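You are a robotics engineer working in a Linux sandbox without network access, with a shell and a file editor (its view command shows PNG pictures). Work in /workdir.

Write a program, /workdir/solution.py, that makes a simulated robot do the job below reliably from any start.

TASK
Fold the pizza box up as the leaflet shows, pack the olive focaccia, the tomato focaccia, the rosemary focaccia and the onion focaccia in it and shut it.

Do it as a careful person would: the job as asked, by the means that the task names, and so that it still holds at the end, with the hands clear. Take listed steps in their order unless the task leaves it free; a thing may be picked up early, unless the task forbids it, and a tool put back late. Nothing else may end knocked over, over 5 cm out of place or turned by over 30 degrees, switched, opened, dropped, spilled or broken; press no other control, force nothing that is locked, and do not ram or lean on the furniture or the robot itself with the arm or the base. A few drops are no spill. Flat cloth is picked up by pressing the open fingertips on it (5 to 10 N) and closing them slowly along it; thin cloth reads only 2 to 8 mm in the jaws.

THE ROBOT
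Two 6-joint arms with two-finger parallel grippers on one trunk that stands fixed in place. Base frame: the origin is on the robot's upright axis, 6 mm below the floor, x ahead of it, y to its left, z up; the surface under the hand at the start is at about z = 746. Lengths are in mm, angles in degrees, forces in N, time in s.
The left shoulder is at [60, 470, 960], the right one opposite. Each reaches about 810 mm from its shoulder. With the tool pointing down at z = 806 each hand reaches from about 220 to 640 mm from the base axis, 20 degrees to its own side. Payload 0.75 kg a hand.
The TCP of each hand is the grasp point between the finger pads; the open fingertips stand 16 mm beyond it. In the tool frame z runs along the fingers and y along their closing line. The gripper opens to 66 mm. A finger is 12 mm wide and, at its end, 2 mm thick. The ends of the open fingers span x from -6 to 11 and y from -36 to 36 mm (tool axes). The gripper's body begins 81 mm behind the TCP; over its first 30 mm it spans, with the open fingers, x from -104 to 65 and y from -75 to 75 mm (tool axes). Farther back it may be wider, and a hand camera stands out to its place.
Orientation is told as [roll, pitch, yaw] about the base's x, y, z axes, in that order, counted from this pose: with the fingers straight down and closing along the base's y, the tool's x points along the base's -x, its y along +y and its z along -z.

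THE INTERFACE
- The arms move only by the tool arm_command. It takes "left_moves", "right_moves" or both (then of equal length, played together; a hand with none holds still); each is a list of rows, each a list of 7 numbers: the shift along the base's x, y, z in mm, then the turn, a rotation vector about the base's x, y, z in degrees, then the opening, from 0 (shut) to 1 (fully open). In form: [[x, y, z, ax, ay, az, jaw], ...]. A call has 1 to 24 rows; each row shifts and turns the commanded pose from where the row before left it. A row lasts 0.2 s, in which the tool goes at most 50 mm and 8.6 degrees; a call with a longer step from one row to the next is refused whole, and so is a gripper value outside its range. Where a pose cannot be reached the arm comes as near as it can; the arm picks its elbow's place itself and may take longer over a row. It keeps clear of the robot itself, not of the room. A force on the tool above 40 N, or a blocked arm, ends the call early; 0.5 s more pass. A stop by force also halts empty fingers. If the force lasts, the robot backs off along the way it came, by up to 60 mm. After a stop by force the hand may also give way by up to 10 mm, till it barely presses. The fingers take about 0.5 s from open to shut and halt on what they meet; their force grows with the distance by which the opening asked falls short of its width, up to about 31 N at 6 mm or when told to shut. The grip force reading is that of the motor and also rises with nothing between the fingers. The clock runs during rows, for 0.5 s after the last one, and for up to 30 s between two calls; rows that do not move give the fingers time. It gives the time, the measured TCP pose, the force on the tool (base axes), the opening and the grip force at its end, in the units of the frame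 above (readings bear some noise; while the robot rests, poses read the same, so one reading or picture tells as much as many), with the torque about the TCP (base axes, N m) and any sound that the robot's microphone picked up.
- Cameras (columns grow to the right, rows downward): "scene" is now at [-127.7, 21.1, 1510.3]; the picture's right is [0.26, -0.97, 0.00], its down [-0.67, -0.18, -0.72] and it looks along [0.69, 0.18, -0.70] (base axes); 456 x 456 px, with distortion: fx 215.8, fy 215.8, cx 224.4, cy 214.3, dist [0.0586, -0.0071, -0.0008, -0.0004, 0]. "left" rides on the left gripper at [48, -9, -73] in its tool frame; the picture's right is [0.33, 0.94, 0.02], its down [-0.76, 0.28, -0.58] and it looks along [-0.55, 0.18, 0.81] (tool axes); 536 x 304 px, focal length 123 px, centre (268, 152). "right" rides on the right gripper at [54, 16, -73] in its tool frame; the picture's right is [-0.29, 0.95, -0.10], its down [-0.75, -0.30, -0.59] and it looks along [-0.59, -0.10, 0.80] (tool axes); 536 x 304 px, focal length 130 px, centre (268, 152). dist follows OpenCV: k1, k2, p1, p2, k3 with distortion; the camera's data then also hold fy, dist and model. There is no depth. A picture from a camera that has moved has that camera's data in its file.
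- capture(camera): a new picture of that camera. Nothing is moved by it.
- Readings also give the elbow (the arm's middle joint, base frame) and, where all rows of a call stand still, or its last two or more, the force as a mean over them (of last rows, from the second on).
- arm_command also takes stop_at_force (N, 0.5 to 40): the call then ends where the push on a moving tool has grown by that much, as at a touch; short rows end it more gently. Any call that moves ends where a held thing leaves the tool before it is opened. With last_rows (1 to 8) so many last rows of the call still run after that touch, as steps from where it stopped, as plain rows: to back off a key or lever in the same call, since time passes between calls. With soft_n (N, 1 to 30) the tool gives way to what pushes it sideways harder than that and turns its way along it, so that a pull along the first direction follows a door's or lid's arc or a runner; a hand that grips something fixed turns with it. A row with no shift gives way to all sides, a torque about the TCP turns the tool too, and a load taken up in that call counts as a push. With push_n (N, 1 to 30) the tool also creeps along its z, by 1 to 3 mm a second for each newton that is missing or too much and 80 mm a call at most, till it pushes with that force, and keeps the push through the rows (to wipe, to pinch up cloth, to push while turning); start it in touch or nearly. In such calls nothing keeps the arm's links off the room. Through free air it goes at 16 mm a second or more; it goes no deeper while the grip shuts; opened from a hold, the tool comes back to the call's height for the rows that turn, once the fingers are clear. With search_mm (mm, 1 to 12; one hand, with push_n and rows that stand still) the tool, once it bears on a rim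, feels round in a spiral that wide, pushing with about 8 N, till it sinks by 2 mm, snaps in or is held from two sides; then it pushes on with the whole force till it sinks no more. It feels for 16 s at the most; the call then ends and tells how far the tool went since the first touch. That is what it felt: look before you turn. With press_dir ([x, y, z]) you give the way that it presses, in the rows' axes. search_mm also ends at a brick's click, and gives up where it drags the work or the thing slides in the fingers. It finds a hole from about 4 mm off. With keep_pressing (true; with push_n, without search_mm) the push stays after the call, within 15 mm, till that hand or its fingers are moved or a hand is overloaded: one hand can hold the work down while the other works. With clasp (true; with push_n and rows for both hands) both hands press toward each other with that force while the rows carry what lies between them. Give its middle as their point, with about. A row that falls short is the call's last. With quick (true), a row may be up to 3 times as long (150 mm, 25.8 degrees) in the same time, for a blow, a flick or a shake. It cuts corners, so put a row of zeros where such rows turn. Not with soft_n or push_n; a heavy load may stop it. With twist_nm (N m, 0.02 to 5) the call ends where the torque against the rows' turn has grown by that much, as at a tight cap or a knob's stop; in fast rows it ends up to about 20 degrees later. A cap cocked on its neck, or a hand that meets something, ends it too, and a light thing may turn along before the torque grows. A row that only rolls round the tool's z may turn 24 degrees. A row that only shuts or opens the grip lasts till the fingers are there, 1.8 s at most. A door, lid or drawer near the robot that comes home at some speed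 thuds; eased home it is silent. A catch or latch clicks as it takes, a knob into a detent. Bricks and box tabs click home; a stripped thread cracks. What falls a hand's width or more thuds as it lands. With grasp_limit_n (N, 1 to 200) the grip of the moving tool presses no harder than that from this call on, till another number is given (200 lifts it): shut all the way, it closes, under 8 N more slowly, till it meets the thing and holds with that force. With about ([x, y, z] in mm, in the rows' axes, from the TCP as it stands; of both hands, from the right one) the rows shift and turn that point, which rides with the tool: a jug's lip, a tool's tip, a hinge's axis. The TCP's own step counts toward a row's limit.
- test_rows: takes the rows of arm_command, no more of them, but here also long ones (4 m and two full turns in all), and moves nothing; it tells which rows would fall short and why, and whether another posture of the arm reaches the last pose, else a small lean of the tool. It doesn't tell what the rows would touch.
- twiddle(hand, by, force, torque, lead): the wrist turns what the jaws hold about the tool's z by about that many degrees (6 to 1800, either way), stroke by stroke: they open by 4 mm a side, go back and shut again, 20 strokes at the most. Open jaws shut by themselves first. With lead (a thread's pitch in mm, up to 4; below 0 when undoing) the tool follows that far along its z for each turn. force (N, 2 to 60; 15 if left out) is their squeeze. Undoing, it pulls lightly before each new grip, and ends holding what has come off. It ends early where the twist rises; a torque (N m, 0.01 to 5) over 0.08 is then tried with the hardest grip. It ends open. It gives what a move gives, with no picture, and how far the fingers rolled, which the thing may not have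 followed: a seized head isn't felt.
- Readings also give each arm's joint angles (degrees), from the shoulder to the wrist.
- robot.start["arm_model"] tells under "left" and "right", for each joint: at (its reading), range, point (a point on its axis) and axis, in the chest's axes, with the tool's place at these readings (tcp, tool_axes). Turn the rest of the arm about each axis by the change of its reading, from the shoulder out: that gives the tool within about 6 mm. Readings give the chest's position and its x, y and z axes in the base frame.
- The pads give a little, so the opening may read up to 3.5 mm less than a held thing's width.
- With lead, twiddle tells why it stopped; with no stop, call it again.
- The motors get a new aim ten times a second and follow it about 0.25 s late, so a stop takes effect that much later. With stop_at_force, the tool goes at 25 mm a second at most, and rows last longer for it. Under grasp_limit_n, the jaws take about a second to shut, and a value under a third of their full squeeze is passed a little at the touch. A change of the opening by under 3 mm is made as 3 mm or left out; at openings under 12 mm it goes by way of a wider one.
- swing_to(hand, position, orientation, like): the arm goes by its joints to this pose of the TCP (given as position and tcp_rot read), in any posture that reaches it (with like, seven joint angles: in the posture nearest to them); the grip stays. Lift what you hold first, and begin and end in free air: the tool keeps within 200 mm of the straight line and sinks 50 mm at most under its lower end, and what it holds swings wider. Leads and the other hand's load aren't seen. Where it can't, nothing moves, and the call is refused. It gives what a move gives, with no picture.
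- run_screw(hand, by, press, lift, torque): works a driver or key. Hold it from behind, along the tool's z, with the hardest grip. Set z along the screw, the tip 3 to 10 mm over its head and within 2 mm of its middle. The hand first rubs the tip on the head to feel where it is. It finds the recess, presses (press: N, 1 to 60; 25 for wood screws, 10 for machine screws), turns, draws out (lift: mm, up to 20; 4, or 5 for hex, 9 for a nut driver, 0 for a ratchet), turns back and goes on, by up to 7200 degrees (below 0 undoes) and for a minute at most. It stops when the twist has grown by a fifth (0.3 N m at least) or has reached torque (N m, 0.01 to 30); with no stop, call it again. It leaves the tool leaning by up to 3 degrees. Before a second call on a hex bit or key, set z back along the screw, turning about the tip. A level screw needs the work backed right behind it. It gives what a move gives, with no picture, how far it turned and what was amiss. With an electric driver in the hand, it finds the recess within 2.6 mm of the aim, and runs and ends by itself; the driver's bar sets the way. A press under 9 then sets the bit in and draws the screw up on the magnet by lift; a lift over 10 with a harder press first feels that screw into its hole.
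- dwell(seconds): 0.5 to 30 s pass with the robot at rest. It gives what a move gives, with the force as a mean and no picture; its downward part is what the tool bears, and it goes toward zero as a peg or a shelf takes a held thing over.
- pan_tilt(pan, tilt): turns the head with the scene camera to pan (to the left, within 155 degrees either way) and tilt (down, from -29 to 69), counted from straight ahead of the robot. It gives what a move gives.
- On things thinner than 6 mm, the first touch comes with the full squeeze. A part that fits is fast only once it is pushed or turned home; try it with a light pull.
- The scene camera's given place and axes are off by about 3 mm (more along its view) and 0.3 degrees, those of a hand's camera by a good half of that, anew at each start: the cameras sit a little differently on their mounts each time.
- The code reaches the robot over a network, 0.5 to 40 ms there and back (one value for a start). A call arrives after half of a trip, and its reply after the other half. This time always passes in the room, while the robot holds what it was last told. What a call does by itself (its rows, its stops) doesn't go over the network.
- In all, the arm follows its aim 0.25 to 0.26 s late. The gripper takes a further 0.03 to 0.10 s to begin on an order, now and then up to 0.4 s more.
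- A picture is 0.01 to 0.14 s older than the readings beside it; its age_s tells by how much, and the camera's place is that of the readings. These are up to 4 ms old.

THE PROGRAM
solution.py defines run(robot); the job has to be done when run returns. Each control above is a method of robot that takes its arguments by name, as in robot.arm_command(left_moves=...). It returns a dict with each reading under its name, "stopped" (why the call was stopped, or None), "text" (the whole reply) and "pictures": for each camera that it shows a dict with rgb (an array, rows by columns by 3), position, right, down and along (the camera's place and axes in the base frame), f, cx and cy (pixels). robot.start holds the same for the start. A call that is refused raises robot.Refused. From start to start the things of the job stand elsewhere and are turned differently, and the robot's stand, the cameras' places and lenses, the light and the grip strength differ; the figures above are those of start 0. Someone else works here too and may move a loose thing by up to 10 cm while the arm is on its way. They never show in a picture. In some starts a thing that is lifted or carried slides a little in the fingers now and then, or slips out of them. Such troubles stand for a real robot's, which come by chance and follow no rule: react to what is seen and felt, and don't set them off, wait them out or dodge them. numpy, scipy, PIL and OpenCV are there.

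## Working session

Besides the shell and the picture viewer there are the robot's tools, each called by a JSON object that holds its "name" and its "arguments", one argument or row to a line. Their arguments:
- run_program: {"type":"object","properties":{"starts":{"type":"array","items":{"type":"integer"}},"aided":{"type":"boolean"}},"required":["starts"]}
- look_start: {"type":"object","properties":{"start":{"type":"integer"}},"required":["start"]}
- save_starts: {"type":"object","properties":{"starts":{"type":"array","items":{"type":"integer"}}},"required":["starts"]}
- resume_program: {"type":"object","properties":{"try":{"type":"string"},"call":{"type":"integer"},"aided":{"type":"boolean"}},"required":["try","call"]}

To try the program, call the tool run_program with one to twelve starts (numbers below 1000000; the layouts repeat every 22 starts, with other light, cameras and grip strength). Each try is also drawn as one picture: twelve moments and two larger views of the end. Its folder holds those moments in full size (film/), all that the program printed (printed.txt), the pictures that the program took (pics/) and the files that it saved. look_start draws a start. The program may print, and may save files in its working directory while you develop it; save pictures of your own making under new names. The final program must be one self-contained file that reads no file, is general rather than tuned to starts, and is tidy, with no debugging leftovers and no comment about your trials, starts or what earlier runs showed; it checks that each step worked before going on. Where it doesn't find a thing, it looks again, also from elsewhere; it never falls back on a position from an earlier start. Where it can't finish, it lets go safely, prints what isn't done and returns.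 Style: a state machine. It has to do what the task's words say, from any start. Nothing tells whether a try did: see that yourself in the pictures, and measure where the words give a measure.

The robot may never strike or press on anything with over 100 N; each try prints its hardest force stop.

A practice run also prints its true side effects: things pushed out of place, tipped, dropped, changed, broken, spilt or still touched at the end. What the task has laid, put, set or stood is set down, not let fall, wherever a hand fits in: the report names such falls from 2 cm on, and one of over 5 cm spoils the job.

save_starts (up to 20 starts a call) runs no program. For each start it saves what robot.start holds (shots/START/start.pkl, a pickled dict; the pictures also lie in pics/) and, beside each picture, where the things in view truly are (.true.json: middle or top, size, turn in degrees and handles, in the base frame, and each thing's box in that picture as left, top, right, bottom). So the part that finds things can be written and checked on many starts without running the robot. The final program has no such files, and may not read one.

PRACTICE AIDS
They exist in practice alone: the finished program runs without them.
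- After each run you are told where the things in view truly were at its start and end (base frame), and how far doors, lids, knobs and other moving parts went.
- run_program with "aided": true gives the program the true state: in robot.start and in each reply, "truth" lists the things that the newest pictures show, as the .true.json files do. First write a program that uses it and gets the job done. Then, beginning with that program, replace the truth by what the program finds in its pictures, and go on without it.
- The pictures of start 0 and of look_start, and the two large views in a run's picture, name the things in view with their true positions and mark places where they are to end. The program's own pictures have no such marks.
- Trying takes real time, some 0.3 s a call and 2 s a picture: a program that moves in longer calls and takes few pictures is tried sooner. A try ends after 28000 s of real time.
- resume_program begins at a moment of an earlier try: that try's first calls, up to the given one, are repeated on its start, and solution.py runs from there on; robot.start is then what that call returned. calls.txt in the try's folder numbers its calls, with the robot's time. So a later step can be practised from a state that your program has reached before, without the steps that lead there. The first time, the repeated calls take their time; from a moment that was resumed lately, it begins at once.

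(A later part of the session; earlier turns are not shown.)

```bash
cd /workdir; ls; wc -l src/*; cat src/j_skills.py
```

```text
__pycache__
a.txt
b.txt
bd.py
cal0.py
cal1.py
cal2.py
cal3.py
cam.py
crops.pkl
det.py
ed.py
f114.py
fe.py
final.py
final_086.py
final_092.py
fit0.py
fk.py
fk2.py
fk3.py
fk4.py
food.pkl
food2.pkl
fv.py
fw.py
fx.py
fx0.py
fx2.py
fx3.py
fx4.py
geo_truth.py
handview.py
kin0.py
le.py
leaf.py
lg.py
lib0.py
lk.py
logs.py
looks
lv.py
mk.sh
mkfood.py
mkfood2.py
mklook.py
mkp.sh
mkq.sh
mkrooms.py
mont.py
mv.py
off.py
old
oor.py
pc.py
peek.py
pics
plan0.py
pm.py
res.py
rooms.pkl
runs
seq.py
shots
show.sh
sim.py
solution.py
src
src_065
src_066
src_069
src_079
src_081
src_084
src_085
src_090
src_092
start0
stiff.py
summ.py
summ2.py
t.py
t2.py
t3.py
topview.py
trk.py
trk2.py
trk3.py
true_poses.pkl
tv.py
vv.py
   105 src/a_head.py
   108 src/b_kin.py
   219 src/c_arms.py
   122 src/d_box.py
   232 src/e_sight.py
   114 src/f_room.py
   166 src/g_strokes.py
   124 src/h_plan.py
   197 src/i_worker.py
   497 src/j_skills.py
    80 src/m_job.py
   108 src/x_dev.py
  2072 total


# ---------------------------------------------------------------- working the card

class Folder(Worker):
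    """Holds, shifts, folds, packs and shuts the box."""

    def land(self, hand, pose, jaw, clear=60.0):
        """Comes down on a surface expected at pose; returns the force reading from before the touch."""
        arms, arm = self.arms, self.arms[hand]
        self.approach(hand, raised(pose, clear), jaw)
        arms.reach(hand, raised(pose, 16), speed=18)
        idle, lag, depth = arm.force, min(0, arm.lag()[2]), np.clip(8 / arm.stiffness()[2, 2], 1.8, 3)
        for drop in [16 + depth] + 5 * [depth + 1]:
            arms.nudge(hand, -drop * EZ, speed=4)
            if lag - arm.lag()[2] > depth:
                note('landed', hand, dz=arm.tip()[2] - apply(pose, TIP)[2])
                return idle
        raise Trouble(f"the {hand} hand found nothing under it")

    def pressing_pose(self, hand, spots, avoid, places=()):
        """The easiest way to put the shut fingertips on one of the spots of the box and to stay there as it goes to places."""
        spots = np.array([[*spot, CARD / 2] for spot in spots])
        walls = self.box.balls()
        walls = walls[walls[:, 2] > self.box.pose[2, 3] + 12]
        options = []
        for rank, spot in enumerate(spots):
            R, costs = attitudes(hand, apply(self.box.pose, spot))
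            poses = np.array([tip_at(apply(place, spot), R) for place in (self.box.pose, *places)])
            costs += self.crowding(hand, poses, 0, avoid).max(0) + 2 * excess(14 - gap(hull(hand, poses[0], 0), walls)) + 3 * rank
            options.append((costs.min(), poses[0, costs.argmin()]))
        return min(options, key=lambda option: option[0])[1]

    def propping_pose(self, side, avoid):
        """The easiest way to press the left fingertips on the base so that their flank keeps a side from tipping in."""
        out = PANELS[side].out
        R, costs = attitudes("left", apply(self.box.pose, 85 * out))
        flanks = apply(frame(self.box.pose[:3, :3].T @ R), FINGERS)
        overhang = np.where(flanks[..., 2] < SIDE_HEIGHT - 2, flanks @ out, 0).max(1)
        poses = tip_at(apply(self.box.pose, (107 - overhang[:, None]) * out + 32 * EY + CARD / 2 * EZ), R)
        costs += 4 * excess(abs(overhang - 30) - 13) + cramp(gap(hull("left", poses)[:, 14:], self.box.balls()))
        return poses[(costs + self.crowding("left", poses, 0, avoid)).argmin()]

    def hold(self, hand, pose, force):
        """Presses the box on the table."""
        arms, idle = self.arms, self.land(hand, pose, 0, 70)
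        arms.move(hand, raised(arms[hand].pose, -1), push=-force * EZ)
        arms.bear(hand, -force * EZ, idle)
        note('held', hand)

    def let_go(self, *hands, up=70.0):
        arms = self.arms
        arms.play({h: arms.steps(h, [raised(arms[h].pose, height) for height in (2, up)], push=ZERO, speed=12) for h in hands})
        self.busy -= set(hands)

    def withdraw(self):
        """Takes the load off both hands, opens them and backs them out of the work one after the other."""
        arms = self.arms
        arms.play({h: arms.steps(h, [arms[h].pose], push=ZERO) for h in SIDE}, grasp_limit_n=200)
        for hand in SIDE:
            arm = arms[hand]
            if hand in self.busy:
                self.busy.remove(hand)
                arms.move(hand, jaw=min(1, arm.width / OPENING + 0.25))
                arms.move(hand, drawn_back(arm.goal, 50), raised(drawn_back(arm.goal, 70), 30), speed=8)

    def shifting_path(self, target):
        """Places of the box on its way to a target, round the things in between."""
        shares = np.linspace(0, 1, 9)
        straight = np.array([blend(self.box.pose, target, s) for s in shares])
        bows = np.array(list(itertools.product((0, -25, -50, -80, 25), (0, 25, 50, -25), [0])))
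        paths = frame(p=bows[:, None] * np.sin(np.pi * shares)[:, None]) @ straight
        rims = apply(paths, apply(inverse(self.box.pose), self.box.balls()[:, :3]))
        costs = cramp(self.room.gap(np.insert(rims, 3, 5, -1))) + excess(BODY_FRONT + 10 - rims[..., 0].min(-1))
        return paths[(costs.max(1) + np.linalg.norm(bows, axis=1) / 5).argmin(), 1:]

    def shove(self, path):
        """Moves the fingertips of both hands in step, so that the blank under them passes through a row of places."""
        arms = self.arms
        tracks = {h: apply(np.array([self.box.pose, *path]) @ inverse(self.box.pose) @ arms[h].goal, TIP) for h in SIDE}
        far = max(np.linalg.norm(np.diff(track, axis=0), axis=1).sum() for track in tracks.values())
        shares, knots = np.linspace(0, 1, int(far / 9) + 3)[1:], np.linspace(0, 1, len(path) + 1)
        arms.play({h: [(tip_at(place, arms[h].goal[:3, :3]), 0.0, arms[h].push) for place in interp1d(knots, track, axis=0)(shares)]
                   for h, track in tracks.items()})
        self.box = Box(path[-1], self.box.angle)

    def drag(self, target):
        """Slides the flat blank over the table with a fingertip of each hand on it."""
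        arms = self.arms
        spots = {"right": [(0, -110), (-50, -110), (-50, -160)], "left": [(0, 190), (0, 240), (-50, 200), (50, 240)]}
        for hand in spots:
            avoid = self.other_arm(hand)[:None if self.busy else 0]
            self.land(hand, self.pressing_pose(hand, spots[hand], avoid, [target]), 0, 70)
            arms.move(hand, raised(arms[hand].pose, -5), push=-4 * EZ)
        self.shove(self.shifting_path(target))
        self.box = self.glance(SIDE)
        with contextlib.suppress(Trouble):
            self.shove(target[None])
        self.let_go(*SIDE)

    def hold_front(self):
        """Takes the finished front wall between the right fingers."""
        if "right" not in self.busy:
            grip = self.easiest("right", [front_grip(self.box, lean) for lean in GRIP_LEANS], lambda pose: [pose])
            self.approach("right", drawn_back(grip, 55), 0.6)
            self.arms.reach("right", grip, speed=15)
            self.arms.move("right", jaw=0)
            if not 5 < self.arms["right"].width < 14:
                raise Trouble("the front wall is not between the fingers")
            self.arms.move("right", push=-8 * EZ)

    def release_front(self):
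        if "right" in self.busy:
            self.arms.move("right", self.arms["right"].pose, jaw=0.5, push=ZERO)
            self.let_go("right")

    def slide(self, target):
        """Slides the box over the table by a standing side."""
        self.release_front()
        arms, box = self.arms, self.box
        moves, options = self.shifting_path(target) @ inverse(box.pose), []
        ends = [end for name, end in ENDS.items() if box.angle[f"{name} side"] > 60]
        for hand, end, along, pitch, lean, flip in itertools.product(SIDE, ends, (-35, 0, 35), (0, 15, 30), (6, -6), (0, 180)):
            grip = side_grip(box, end, along, -SIDE[hand] * pitch, lean) @ frame(rz(flip))
            cost = effort(self.room, hand, np.array([grip, *moves @ grip]), 0.7) + cramp(gap(hull(hand, grip)[14:], box.balls()))
            options.append((cost + pitch / 15 + abs(along) / 30 - lean / 3 + abs(joints_for(hand, grip)[5]) / 60, hand, grip))
        _, hand, grip = min(options, key=lambda option: option[0])
        self.park(OTHER[hand])
        self.approach(hand, raised(grip, 50), 0.7)
        arms.reach(hand, grip, speed=15)
        arms.pinch(hand)
        note('side grip', hand, cost=_)
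        arms.reach(hand, *moves @ arms[hand].pose, speed=12)
        self.box = Box(target, box.angle)
        arms.move(hand, jaw=0.6)
        self.let_go(hand)

    def pry(self, name, top=50):
        """Presses a pad against the edge of a flat side and takes it up by friction, so that it stays off the table.

        Returns the crease as it was felt, and the angle reached."""
        arms, box, arm, holder = self.arms, self.box, self.arms["left"], self.arms["right"]
        out, crease, length = PANELS[name].out, PANELS[name].crease + PRYING_SPOT, SIDE_HEIGHT
        lifting = 156 * CREASE_MOMENT / length
        squeeze, held = 3 * lifting, holder.push

        def felt():
            return apply(inverse(box.pose), arm.tip(prying_tool(name)[1]))

        def go(place, push, speed=3):
            arms.play({"left": arms.steps("left", [prying_pose(box, name, place)], push=box.way(push), speed=speed),
                       "right": arms.steps("right", [], push=held + box.way(-0.7 * (push @ out) * out))})

        self.land("left", prying_pose(box, name, crease + (length + 10) * out - CARD / 2 * EZ), 1)
        crease[2] = felt()[2]
        for before, height in ((12, 5), (9, 2.6), (6.5, 1.4), (3.5, 0.8)):
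            go(crease + (length + before) * out + height * EZ, ZERO, 2)
            note(f'glide {(felt()-crease)@out-length:.1f} {felt()[2]-crease[2]:.1f}', 'left')
            if 5 < before < 10:
                arm.learn()
        anchor = holder.tip()
        for share in (0.4, 0.5, 0.6, 0.7, 0.8):
            reach = (felt() - crease) @ out
            go(crease + reach * out, -share * squeeze * out - EZ)
            note(f'glide {(felt()-crease)@out-length:.1f} {felt()[2]-crease[2]:.1f}', 'left')
            if share > 0.4 and reach - (felt() - crease) @ out < 0.7:
                break
        go(crease + (felt() - crease) @ out * out, -squeeze * out - EZ)
        crease[:2] = (felt() - length * out)[:2]
        note(f'edge {felt()[2]-crease[2]:.1f}', 'left', crease=crease)
        lead, radius, reached = 1.5, length, 0.0
        for angle in np.array([0.15, 0.4, 0.7, 1]) * top:
            ray, across = out * cosd(angle) + EZ * sind(angle), EZ * cosd(angle) - out * sind(angle)
            go(crease + radius * ray + lead * across, lifting * min(1, angle / 16) * across - squeeze * ray, length / 16)
            off = felt() - crease
            note(f'pry {angle:.0f} {off@ray-length:.0f},{off@across:.0f}', 'left')
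            if np.hypot(off @ out, off[2]) < length - 14 or box.way(ray) @ arm.force < 0.3 * squeeze:
                break
            reached = atan2d(off[2], off @ out)
            lead, radius = np.clip(lead - 0.6 * off @ across, -3, 8), min(radius, off @ ray + 3)
        go(crease + (length + 12) * out + (off[2] + 8) * EZ, ZERO, 7)
        return crease + CARD / 2 * EZ + (holder.tip() - anchor) @ box.way(out) * out, reached

    def fold_side(self, name, over=152):
        arms, box, out = self.arms, self.box, PANELS[name].out
        crease, start = PANELS[name].crease + PRYING_SPOT, box.angle[name] - 3
        work = np.vstack([sweep("left", [side_stroke(box, name, crease, a)[0] for a in (46, 90, over)]),
                          [[*apply(box.pose, 90 * out + [0, y, 20]), 10] for y in (-90, -125)]])
        self.hold("right", self.pressing_pose("right", [(-45 * out[0], -96), (-22 * out[0], -104), (0, -112)], work), 27)
        if start < 12:
            crease, reached = self.pry(name)
            note(f'reached {reached:.0f}', 'right')
            if reached < 28:
                raise Trouble(f"the finger slipped off the {name}")
            start = 0.6 * reached - 8
        stroke = functools.partial(side_stroke, box, name, crease)
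        outside = frame(p=box.way(12 * out)) @ stroke(start)[0]
        if "left" not in self.busy:
            self.approach("left", raised(outside, 60), 1)
        arms.move("left", outside, speed=8)
        angles = [start] + [a for a in (50, 70, 90, 112, 134, over, over) if a > start]
        arms.follow("left", [[stroke(t) for t in (a, (a + b) / 2, b)] for a, b in zip(angles, angles[1:])])
        arms.wait(3)
        back = [stroke(t)[0] for t in (over, 120, 100, 82, 66)]
        arms.move("left", *back, raised(back[-1], 25), push=ZERO, speed=7)
        self.let_go(*SIDE)

    def ear_stroke(self, hand, name):
        """Maps the angle of an ear to the easiest pose of the hand that pushes it."""
        avoid = self.other_arm(hand)[:None if OTHER[hand] in self.busy else 0]
        options, costs = attitudes(hand, apply(self.box.pose, PANELS[name].crease))
        poses = np.array([[ear_pose(self.box, name, R, *at) for at in ((0, 14), (90, 0), (155, 0))] for R in options])
        return functools.partial(ear_pose, self.box, name, options[(costs + self.crowding(hand, poses, 0, avoid).max(1)).argmin()])

    def fold_ear(self, hand, name, over):
        arms, pose_at, start = self.arms, self.ear_stroke(hand, name), self.box.angle[name]
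        self.approach(hand, raised(pose_at(start, 14), 45), 0)
        arms.reach(hand, pose_at(start, 14), speed=15)
        arms.move(hand, *map(pose_at, np.linspace(start, over, 12)), speed=7)
        arms.settle(hand, tries=1)
        arms.wait(3)
        note('ear', hand, peek=1)
        arms.move(hand, *map(pose_at, np.linspace(over, 75, 6)), raised(pose_at(75), 45), speed=10)
        self.busy.remove(hand)

    def fold_front_ear(self, name):
        work = sweep("right", map(self.ear_stroke("right", name), (0, 60, 155)))
        self.hold("left", self.propping_pose(PANELS[name].parent, work), 19)
        self.fold_ear("right", name, 156)
        self.let_go("left")

    def fold_back_ear(self, name):
        self.hold_front()
        self.fold_ear("left", name, 168)

    def crease_front(self, _, top=72):
        arms = self.arms
        poses = np.array([[tipping_stroke(self.box, end, angle)[0] for angle in (0, top)] for end in (1, -1)])
        costs = effort(self.room, "left", poses) + lid_cramp(self.box.pose, poses[:, 1])
        stroke = functools.partial(tipping_stroke, self.box, 1 if costs[0] < costs[1] + 3 else -1)
        self.hold("right", self.pressing_pose("right", [(0, -99)], sweep("left", [stroke(0)[0], stroke(top)[0]])), 19)
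        self.approach("left", raised(stroke(0)[0], 50), 1)
        arms.reach("left", stroke(0)[0], speed=15)
        arms.pinch("left", grasp_limit_n=18)
        note('grip', 'left')
        arms.follow("left", legs(stroke, np.linspace(0, top, 4)), 8, 4)
        arms.wait(2)
        note('top', 'right', peek=1)
        arms.move("right", arms["right"].pose, push=-6 * EZ)
        arms.move("left", *[stroke(a)[0] for a in np.linspace(top, 0.6 * top - 6, 4)], push=ZERO, speed=10)
        self.let_go("right", up=30)
        arms.nudge("right", self.box.way([0, -60, 110]))
        arms.move("left", *[stroke(a)[0] for a in np.linspace(0.6 * top - 6, 0, 4)], speed=10)
        arms.move("left", jaw=1, grasp_limit_n=200)
        self.let_go("left")

    def hook_inner(self, _, low=10, top=135):
        """Bends the top crease while the front wall is pinned down, so that no other crease gives way."""
        arms, box, front = self.arms, self.box, self.box.angle["front"]
        start = front + box.angle["top"] + box.angle["inner"]
        lean = self.easiest("right", GRIP_LEANS, lambda lean: [hooking_stroke(box, lean, low, slope)[0] for slope in (start, top)])
        stroke, behind = functools.partial(hooking_stroke, box, lean, low), hooking_stroke(box, lean, front, start - 3)[0]
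        for hand, pose in (("right", behind), ("left", pinning_pose(box, front + 12))):
            self.approach(hand, drawn_back(pose, 55), 0)
            arms.reach(hand, pose, speed=15)
            note('ready', hand, peek=1)
        arms.play({"left": arms.steps("left", [pinning_pose(box, low)], push=box.way(-14 * ray_at(low + 90)), speed=3),
                   "right": arms.chain("right", [stroke(start + 18)], 3)})
        note('pinned', 'left', peek=1)
        arms.follow("right", legs(stroke, np.linspace(start + 18, top, 4)), most=6,
                    after=lambda: arms.move("left", push=box.way(-12 * ray_at(low + 90))))
        arms.wait(3)
        note('hook', 'right', peek=1)
        arms.move("right", *[stroke(slope)[0] for slope in (110, 85, 65)], push=ZERO, speed=10)
        arms.play({h: arms.steps(h, [drawn_back(raised(arms[h].pose, 20), 55)], push=ZERO, speed=12) for h in SIDE})
        self.busy.clear()

    def roll_inner(self, _, upright=84):
        arms, box, start = self.arms, self.box, self.box.angle["front"]
        leans = self.easiest("right", ROLL_LEANS, functools.partial(rolling_poses, box))
        stroke, before = functools.partial(rolling_stroke, box, leans), rolling_poses(box, leans)[0]
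        work = sweep("right", [stroke(upright, slope)[0] for slope in (0, 235)])
        self.hold("left", self.pressing_pose("left", [(0, 35), (-30, 40), (0, 50)], work), 18)
        self.approach("right", drawn_back(before, 60), 1)
        arms.reach("right", before, speed=15)
        arms.follow("right", legs(stroke, np.linspace(start, upright, 4)), most=6)
        for slopes in ([122, 122, 150, 168, 182, 135], [135, 165, 186, 205, 222, 238]):
            arms.follow("right", legs(functools.partial(stroke, upright), slopes), most=7)
        self.latch_front(leans[0])
        arms.move("right", front_grip(box, leans[0]), push=-4 * EZ)
        self.let_go("left")
        self.release_front()

    def latch_front(self, lean):
        """Squeezes the rolled wall while lifting its tabs over the base, then strokes them down into their slots."""
        arms, arm = self.arms, self.arms["right"]
        arms.sounds.clear()
        arms.follow("right", [[(front_grip(self.box, lean, 28, 0, height), 28 / OPENING, -4 * EZ)] for height in (13, 8)], 3, 7)
        for rock in (3, -6, 10, -6, 13, -7) + 6 * (16, -8):
            arms.move("right", front_grip(self.box, lean, min(arm.width, 20), rock, 8), jaw=0, push=ZERO, speed=3)
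            note('rock', 'right', peek=1)
            if "click" in "".join(arms.sounds):
                return
        raise Trouble("the tabs did not click into their slots")

    def raise_back(self, _):
        self.hold_front()
        arms, grip, pose_at = self.arms, self.arms["right"].goal, functools.partial(raising_pose, self.box)
        nod = about(turn(self.box.way(13 * EX)), apply(self.box.pose, PANELS["front"].crease))
        self.approach("left", frame(p=self.box.way(45 * EY)) @ drawn_back(pose_at(8), 45), 1)
        arms.move("right", nod @ grip, push=-3 * EZ, speed=3)
        note('nod', 'right', peek=1)
        arms.reach("left", pose_at(8), speed=15)
        arms.move("right", grip, push=-8 * EZ, speed=3)
        arms.move("left", *map(pose_at, np.linspace(8, 103, 12)), speed=18)
        arms.wait(2)
        note('up', 'left', peek=1)
        arms.move("left", *map(pose_at, np.linspace(103, 40, 8)), drawn_back(pose_at(40), 50), speed=18)
        self.busy.remove("left")

    def twist_rim(self, name, over=124):
        """Grips a wing or the flap and turns it over."""
        arms, start, grip = self.arms, self.box.angle[name], functools.partial(twisting_pose, self.box, name)
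        self.approach("left", drawn_back(grip(start), 70), 1)
        arms.reach("left", grip(start), speed=20)
        arms.pinch("left")
        note('pinch', 'left')
        arms.move("left", *map(grip, np.linspace(start, over, 9)), speed=10)
        arms.wait(3)
        note('twisted', 'left', peek=1)
        arms.move("left", *map(grip, np.linspace(over, 72, 4)), speed=10)
        arms.move("left", jaw=0.3)
        arms.move("left", drawn_back(grip(72), 70))
        self.busy.remove("left")

    def flatten_wing(self, name):
        """Squeezes a standing wing flat against the lid, so that it springs back only to upright."""
        arms, jaws = self.arms, functools.partial(flattening_pose, self.box, name)
        astride = jaws(30, 14, below=7)
        entry = [drawn_back(jaws(30, 14, below=below), back) for below, back in ((19, 100), (15, 65), (8, 35))]
        self.approach("left", entry[0], 1)
        arms.reach("left", *entry, astride, jaws(41, 30), speed=12)
        arms.move("left", jaws(41, 63), speed=6)
        for twist, inward, jaw in ((33, 60, 0.55), (24, 54, 0.28), (6, 46, 0)):
            arms.move("left", jaws(twist, inward, jaw), jaw=jaw, speed=4)
            note('squeeze', 'left')
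        arms.wait(3)
        note('flat', 'left', peek=1)
        flat = arms["left"].width < 14
        arms.move("left", jaws(20, 40), jaw=1, speed=8)
        arms.move("left", astride, *entry[::-1], speed=20)
        self.busy.remove("left")
        if not flat:
            raise Trouble(f"the {name} did not fold flat")

    def fold_wing(self, name):
        self.hold_front()
        if self.box.angle[name] < 55:
            self.twist_rim(name)
            self.box = self.box.folded({name: 69})
        self.flatten_wing(name)

    def fold_flap(self, _):
        self.hold_front()
        self.twist_rim("flap")

    def grips(self, piece, slot):
        """The easiest grip on a focaccia, and the pose that then sets it in its slot."""
        picks = [(piece_grip(piece @ frame(rz(end)), pitch, roll), pitch, abs(roll) / 1.5 + abs(pitch) / 10)
                 for end in (0, 180) for pitch in range(-15, 26, 5) for roll in (0, 6, -6, 12, -12)]
        poses, pitches, costs = map(np.array, zip(*picks))
        leans = np.array(slot_pitches(slot))
        drops = np.array([piece_grip(slot_pose(self.box, slot), lean) for lean in leans])
        total = (costs + unease("right", poses))[:, None] + unease("right", drops) + (pitches[:, None] - leans) ** 2 / 25
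        pick, drop = np.unravel_index(total.argmin(), total.shape)
        note('grips', pitch=pitches[pick], lean=leans[drop], cost=total.min())
        return poses[pick], raised(drops[drop], 15 * abs(sind(pitches[pick] - leans[drop])))

    def pick_up(self, piece, slot):
        """Takes a close look at a focaccia and grips it; returns the poses that set it back and in its slot."""
        arms = self.arms
        for _ in range(3):
            self.travel("right", raised(self.grips(piece, slot)[0], 85), 1)
            seen = [pose for pose, _ in self.pieces_near(piece[:3, 3], 140) if apart(pose, piece) < 32]
            if not seen:
                raise Trouble("a focaccia is no longer where it was")
            aimed, piece = piece, seen[0]
            note('piece', piece=piece)
            if apart(piece, aimed) < 10:
                break
        grip, drop = self.grips(piece, slot)
        self.travel("right", raised(grip, 50), 0.92)
        self.busy.add("right")
        arms.reach("right", raised(grip, 26), speed=12)
        arms.reach("right", grip, speed=8)
        arms.move("right", jaw=0, grasp_limit_n=3.5)
        arms.wait(0.7)
        note('GRASP', 'right')
        self.check_load()
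        return grip, drop

    def check_load(self):
        if not 31 < self.arms["right"].width < 52:
            raise Trouble("the focaccia is not between the fingers")

    def set_down(self, pose):
        """Carries the focaccia to where the hand is in a pose, and leaves it there."""
        arms, arm = self.arms, self.arms["right"]
        arms.move("right", raised(arm.goal, 70), speed=12)
        self.check_load()
        self.travel("right", raised(pose, 70), below=12)
        arms.reach("right", raised(pose, 26), speed=12)
        self.check_load()
        arms.reach("right", pose, speed=6)
        note('SET', 'right')
        arms.move("right", jaw=(arm.width + 9) / OPENING)
        arms.move("right", drawn_back(pose, 25), raised(drawn_back(pose, 25), 50), speed=10, grasp_limit_n=200)
        self.busy.remove("right")

    def take_stock(self):
        """Looks into the box. Returns the slots in which a focaccia is seen, and the focaccias that lie in the way."""
        seen, strays = set(), []
        for piece, _ in self.pieces_under(self.box.pose[:3, 3]):
            place = apply(inverse(self.box.pose), piece[:3, 3])[:2]
            slot = min(SLOTS, key=lambda slot: np.linalg.norm(slot - place))
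            if slot in self.filled or (np.abs(place) > np.abs(slot) - 8).all():
                seen.add(slot)
            else:
                strays.append(piece)
        return seen, strays

    def next_piece(self):
        """The pose of the focaccia beside the box whose kind is next in turn, or None if none is found."""
        wanted = list(HUES.values())[min(len(self.filled), len(HUES) - 1):]
        pieces = self.gather(len(wanted), self.room.search_spots())
        if not pieces:
            return None
        note(f'hues {[(100*p.hue).astype(int).tolist() for p in pieces]}')
        return pieces[linear_sum_assignment(cdist(wanted, [piece.hue for piece in pieces], "sqeuclidean"))[1][0]].pose

    def pack(self, _):
        self.release_front()
        for _ in range(2 * len(SLOTS)):
            seen, strays = self.take_stock()
            note(f'PACKED {len(seen)}/{len(self.filled)} {len(strays)}', food=1)
            slot = min(SLOTS, key=lambda slot: (slot in self.filled, slot in seen))
            if slot in self.filled & seen:
                return
            piece = strays[0] if strays else self.next_piece()
            if piece is None:
                break
            back, drop = self.pick_up(piece, slot)
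            try:
                self.set_down(drop)
            except Trouble:
                self.check_load()
                self.set_down(back)
                raise
            self.filled.add(slot)
        if len(self.filled | seen) < len(SLOTS):
            raise Trouble("a focaccia was not found")

    def shut_lid(self, _):
        self.release_front()
        arms, box, start = self.arms, self.box, self.box.angle["back"] + self.box.angle["lid"] - 5
        fence, stroke = functools.partial(fence_pose, box), functools.partial(closing_stroke, box)

        def check_lid():
            if np.linalg.norm(arms["left"].force) > 22:
                raise Trouble("the lid is caught on its way")

        def lead(slopes, speed):
            arms.follow("left", legs(stroke, slopes), speed, 4, check_lid)

        self.approach("right", fence(-101.5, -43, 85, 52), 0.4)
        arms.reach("right", fence(-101.5, -43, 46, 52), speed=12)
        arms.move("right", fence(-101.5, -43, 43, 52))
        arms.move("right", jaw=0)
        arms.move("right", push=-12 * EZ)
        self.approach("left", drawn_back(stroke(start)[0], 55), 1)
        arms.reach("left", stroke(start)[0], speed=15)
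        lead([start, 60, 90, 110, 124, 136], 10)
        arms.move("right", jaw=0.3, push=ZERO)
        arms.move("right", fence(-101.5, -80, 62, 52), fence(-90, -108, 62, 52), fence(-20, -105, 40), fence(-20, -93, 36), jaw=1, speed=15)
        lead([136, 148, 162], 5)
        arms.reach("right", fence(-20, -108, 44), fence(-20, -108, 74), fence(-20, -98, 73), speed=8)
        tuck = [[(fence(-20, y, z), 1.0, box.way(load * EY))] for y, z, load in ((-84, 68, 3), (-70, 62, 6), (-70, 62, 6))]
        arms.follow("right", tuck, 3, 6)
        lead([162, 170], 4)
        arms.move("right", fence(-20, -100, 62), fence(-20, -100, 40), fence(-20, -92, 36), push=ZERO, speed=10)
        lead([170, 176, 181], 4)
        arms.move("left", push=box.way([0, -3, -16]))
        note('pressed', 'left', peek=1)
        arms.wait(5)
        self.let_go("left", up=110)
        arms.move("right", fence(-20, -105, 40))
        self.let_go("right")
```

```bash
cd /workdir; cat src/f_room.py; cat src/m_job.py
```

```text
# ---------------------------------------------------------------- the focaccias and the room

PIECE = np.array([57.0, 43.5, 21.0])
BOARD = 12.0
HUES = {"olive": (-0.04, 0.12, 0.25), "tomato": (-0.85, 0.14, 0.26), "rosemary": (0.13, 0.13, 0.1), "onion": (-0.2, 0, 0.19)}
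CORNERS = np.array([(1, 1, 0), (-1, 1, 0), (-1, -1, 0), (1, -1, 0)])
TOPPINGS = np.array(list(itertools.product((-17.5, 0, 17.5), (-10.5, 10.5), [0])))
CRUST = np.array(list(itertools.product((-24, -8.7, 8.7, 24), (-18, 0, 18), [0])))
BRINKS = np.array([np.linspace(c, np.roll(c, 1, 0), 9, axis=1)[:, 2:-2] for c in (CORNERS * (PIECE / 2 + d) for d in (-3, 3.5))])
Piece = collections.namedtuple("Piece", "pose hue")


def patch(size, step):
    """Points that cover a level rectangle about the origin."""
    x, y = (np.linspace(-s / 2, s / 2, int(s / step) + 1) for s in size)
    return np.stack(np.meshgrid(x, y, [0.0], indexing="ij"), -1)[:, :, 0]


def find_pieces(shot, centre, span):
    """Poses of the golden oblongs with six toppings that a shot shows in a level square about a centre, the plainest first."""
    points = patch((span, span), 1.5) + centre
    uv = shot.project(points + PIECE[2] / 2 * EZ)
    golden = cv2.GaussianBlur(shot.sample(np.sqrt(shot.rgb) @ [1, 0, -1], uv) / shot.exposure, (0, 0), 0.8)
    dough = cv2.GaussianBlur(shot.sample(np.log(shot.rgb + 15) @ [0.4, 1, -0.4], uv), (0, 0), 0.7)
    spotty = cv2.GaussianBlur(cv2.morphologyEx(dough, cv2.MORPH_BLACKHAT, cv2.getStructuringElement(cv2.MORPH_ELLIPSE, (13, 13))), (0, 0), 1.8)
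    in_view = np.float32(shot.inside(uv))

    def at(image, poses, marks):
        cells = (apply(poses, marks.reshape(-1, 3)) - points[0, 0])[..., :2] / 1.5
        return map_coordinates(image, np.moveaxis(cells, -1, 0), order=1).reshape(-1, *marks.shape[:-1])

    def likeness(poses):
        toppings = np.sort(excess(at(spotty, poses, TOPPINGS) - 0.8 * at(spotty, poses, CRUST).mean(1, keepdims=True)))
        sides = excess(-np.diff(at(golden, poses, BRINKS).mean(-1), axis=1)[:, 0]) + 0.02
        return (toppings[:, :4] * sides).prod(1) ** 0.125 * at(in_view, poses, BRINKS[0]).min((1, 2))

    busy = cv2.blur(spotty, (25, 25))[::2, ::2]
    poses = frame(rz(np.arange(-90, 90, 7.5))[:, None], points[::2, ::2][busy >= min(0.02, busy.max())]).reshape(-1, 4, 4)
    shifts = np.array([frame(rz(yaw), shift) for yaw in np.arange(-6, 7, 1.5) for shift in patch((6, 6), 1).reshape(-1, 3)])
    scores, found = likeness(poses), []
    while scores.max() > 0.07:
        near = poses[scores.argmax()] @ shifts
        found.append(near[likeness(near).argmax()])
        scores[np.linalg.norm(poses[:, :3, 3] - found[-1][:3, 3], axis=1) < 43] = 0
    return found


def topping_hue(shot, pose):
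    """How much more red than green the toppings of a focaccia take from its dough, how much blue, and how dark they are."""
    channels, hues = cv2.split(np.log(shot.rgb + 15)), []
    for topping in TOPPINGS:
        uv = shot.project(apply(pose, 0.8 * topping + patch((16, 16), 1.5) + PIECE[2] / 2 * EZ))
        colours = [cv2.GaussianBlur(shot.sample(channel, uv), (0, 0), 2).ravel() for channel in channels]
        red, green, blue = np.cov(colours) @ [1, 1, 0]
        hues.append([*np.array([red - green, blue / 4]) / (red + green + 1e-9), 2 * colours[1].std()])
    return np.median(hues, 0)


def blobs(mask, least):
    """The convex hulls of the connected parts of a mask over GRID that cover at least so many square centimetres."""
    _, labels, stats, _ = cv2.connectedComponentsWithStats(cv2.morphologyEx(np.uint8(mask), cv2.MORPH_OPEN, np.ones((3, 3))))
    areas = stats[:, cv2.CC_STAT_AREA] * CELL ** 2 / 100
    return [convex(labels == n) for n in np.argsort(-areas) if n and areas[n] >= least]


def convex(mask):
    return cv2.fillConvexPoly(np.uint8(mask), cv2.convexHull(cv2.findNonZero(np.uint8(mask))), 1) > 0


class Room:
    """The table, the board and the leaflet, as the scene camera shows them beside the box."""

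    def __init__(self, shot, box):
        self.level = box.pose[2, 3] - CARD / 2
        card, hidden, warmth, pale, lit, green = (shot.from_above(image, self.level) for image in (
            shot.cover(box), shot.hidden, shot.warmth, shot.pale, shot.lit, shot.rgb[..., 1]))
        open_view = (hidden < 0.5) & (cv2.dilate(card, np.ones((5, 5))) < 0.5) & shot.inside(shot.project(GRID + self.level * EZ))
        cloth = np.uint8(open_view & (warmth < 0.5) & (pale < 0.5) & (lit > 0.5))
        self.table = blobs(cv2.morphologyEx(cloth, cv2.MORPH_OPEN, np.ones((7, 7))) + cv2.dilate(card, np.ones((9, 9))) > 0.5, 0)[0]
        self.inland = CELL * (distance_transform_edt(self.table) - distance_transform_edt(~self.table))
        bright = green * cv2.GaussianBlur(1.0 * cloth, (0, 0), 22) > 1.2 * cv2.GaussianBlur(green * cloth, (0, 0), 22)
        tall = blobs(open_view & bright & (GRID[..., 0] > box.pose[0, 3] + 60), 60)
        self.leaflet = np.any([0 * bright] + [blob for blob in tall if blob[-10:].any() and self.inland[blob].max() > 25], 0)
        boards = blobs(open_view & (warmth > 0.7) & ~self.leaflet & (self.inland > 8), 150)
        if not boards:
            raise Trouble("the serving board was not found")
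        self.board = boards[0]
        self.ramp = np.zeros(bright.shape)
        inward = unit((shot.pose[:3, 3] - GRID) * [1, 1, 0])
        for depth in np.arange(0, 170, CELL):
            self.ramp[self.leaflet[cell_of(GRID + depth * inward)]] = 12 + 1.55 * depth
        self.furnish(None)

    def search_spots(self):
        """Where to look for focaccias: the near and the far half of the board, then all round it."""
        centre = GRID[self.board].mean(0) + (self.level + BOARD) * EZ
        out = unit((centre - shoulder("right")) * [1, 1, 0])
        spots = [centre + rz(a) @ out * r for a, r in [(180, 40), (0, 40)] + [(a, 125) for a in range(90, 450, 60)]]
        return spots[:2] + [spot for spot in spots[2:] if spot[0] > 270 and np.linalg.norm((spot - shoulder("right"))[:2]) < 680]

    def furnish(self, pieces):
        """Works out the distance to all things, with the focaccias at these poses or else anywhere on the board."""
        height = np.maximum(self.ramp, self.board * (BOARD + (PIECE[2] if pieces is None else 0)))
        for pose in pieces or ():
            height[cell_of(apply(pose, patch(PIECE[:2], 2)))] = BOARD + PIECE[2]
        coarse = cv2.dilate(height, np.ones((2, 2)))[::2, ::2]
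        self.distance = distance_transform_edt(coarse[..., None] <= np.arange(-4, 360, 2 * CELL).clip(0) - 1e-3 * (coarse[..., None] > 0), 2 * CELL)

    def gap(self, balls):
        """Least distance from a set of balls, or from each of many sets, to the things on the table."""
        index = (balls[..., :3] - GRID[0, 0] - self.level * EZ) / (2 * CELL)
        return (map_coordinates(self.distance, np.moveaxis(index, -1, 0), order=1, mode="nearest") - balls[..., 3]).min(-1)


# ---------------------------------------------------------------- the state machine

State = enum.Enum("State", "SURVEY PLACE WORK CHECK RECOVER GIVE_UP DONE END")
TRIES = 6


class Job(Folder):
    """For each step of the leaflet: places the box, works on it and checks the result before going on."""

    def __init__(self, robot):
        super().__init__(robot)
        self.planner, self.reason = None, ""
        self.number = self.tries = self.shifts = 0

    def on_survey(self):
        self.survey()
        self.planner = Planner(self.room)
        self.look()
        return State.PLACE

    def on_place(self):
        note('mark')
        target = self.planner.better_place(self.number, self.box.pose)
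        if target is None or self.shifts >= 2:
            return State.WORK
        self.shifts += 1
        (self.slide if self.number else self.drag)(target)
        self.look()
        note(f'PUT {target[:2,3]}{atan2d(target[1,0],target[0,0]):.0f}')
        return State.PLACE

    def on_work(self):
        step, self.shifts = STEPS[self.number], 0
        getattr(self, step.skill)(step.part)
        return State.CHECK

    def on_check(self):
        step = STEPS[self.number]
        self.box = self.box.folded(step.result)
        self.look(dict.fromkeys(step.least, 0), trust=12)
        note('did')
        for name, least in step.least.items():
            if self.box.angle[name] < least:
                raise Trouble(f"the {name} is folded by only {self.box.angle[name]:.0f} degrees")
        self.number, self.tries = self.number + 1, 0
        return State.PLACE if self.number < len(STEPS) else State.DONE

    def on_recover(self):
        print(f"Starting over with {STEPS[self.number].name} because {self.reason}.")
        self.withdraw()
        if not self.planner:
            return State.SURVEY
        self.box = self.glance(SIDE, STEPS[self.number].result)
        self.look(STEPS[self.number].result)
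        return State.PLACE

    def on_give_up(self):
        with contextlib.suppress(Trouble, self.robot.Refused):
            self.withdraw()
        print(f"Stopped because {self.reason}. Not done: {', '.join(step.name for step in STEPS[self.number:])}.")
        return State.END

    def on_done(self):
        print("The box is folded, holds the four focaccias and is shut.")
        return State.END

    def run(self, state=State.SURVEY):
        while state != State.END:
            try:
                state = getattr(self, "on_" + state.name.lower())()
            except (Trouble, self.robot.Refused) as trouble:
                self.reason, self.tries = str(trouble), self.tries + 1
                note('TROUBLE ' + self.reason[:90])
                state = State.RECOVER if self.tries < TRIES else State.GIVE_UP


def run(robot):
    Job(robot).run()
```

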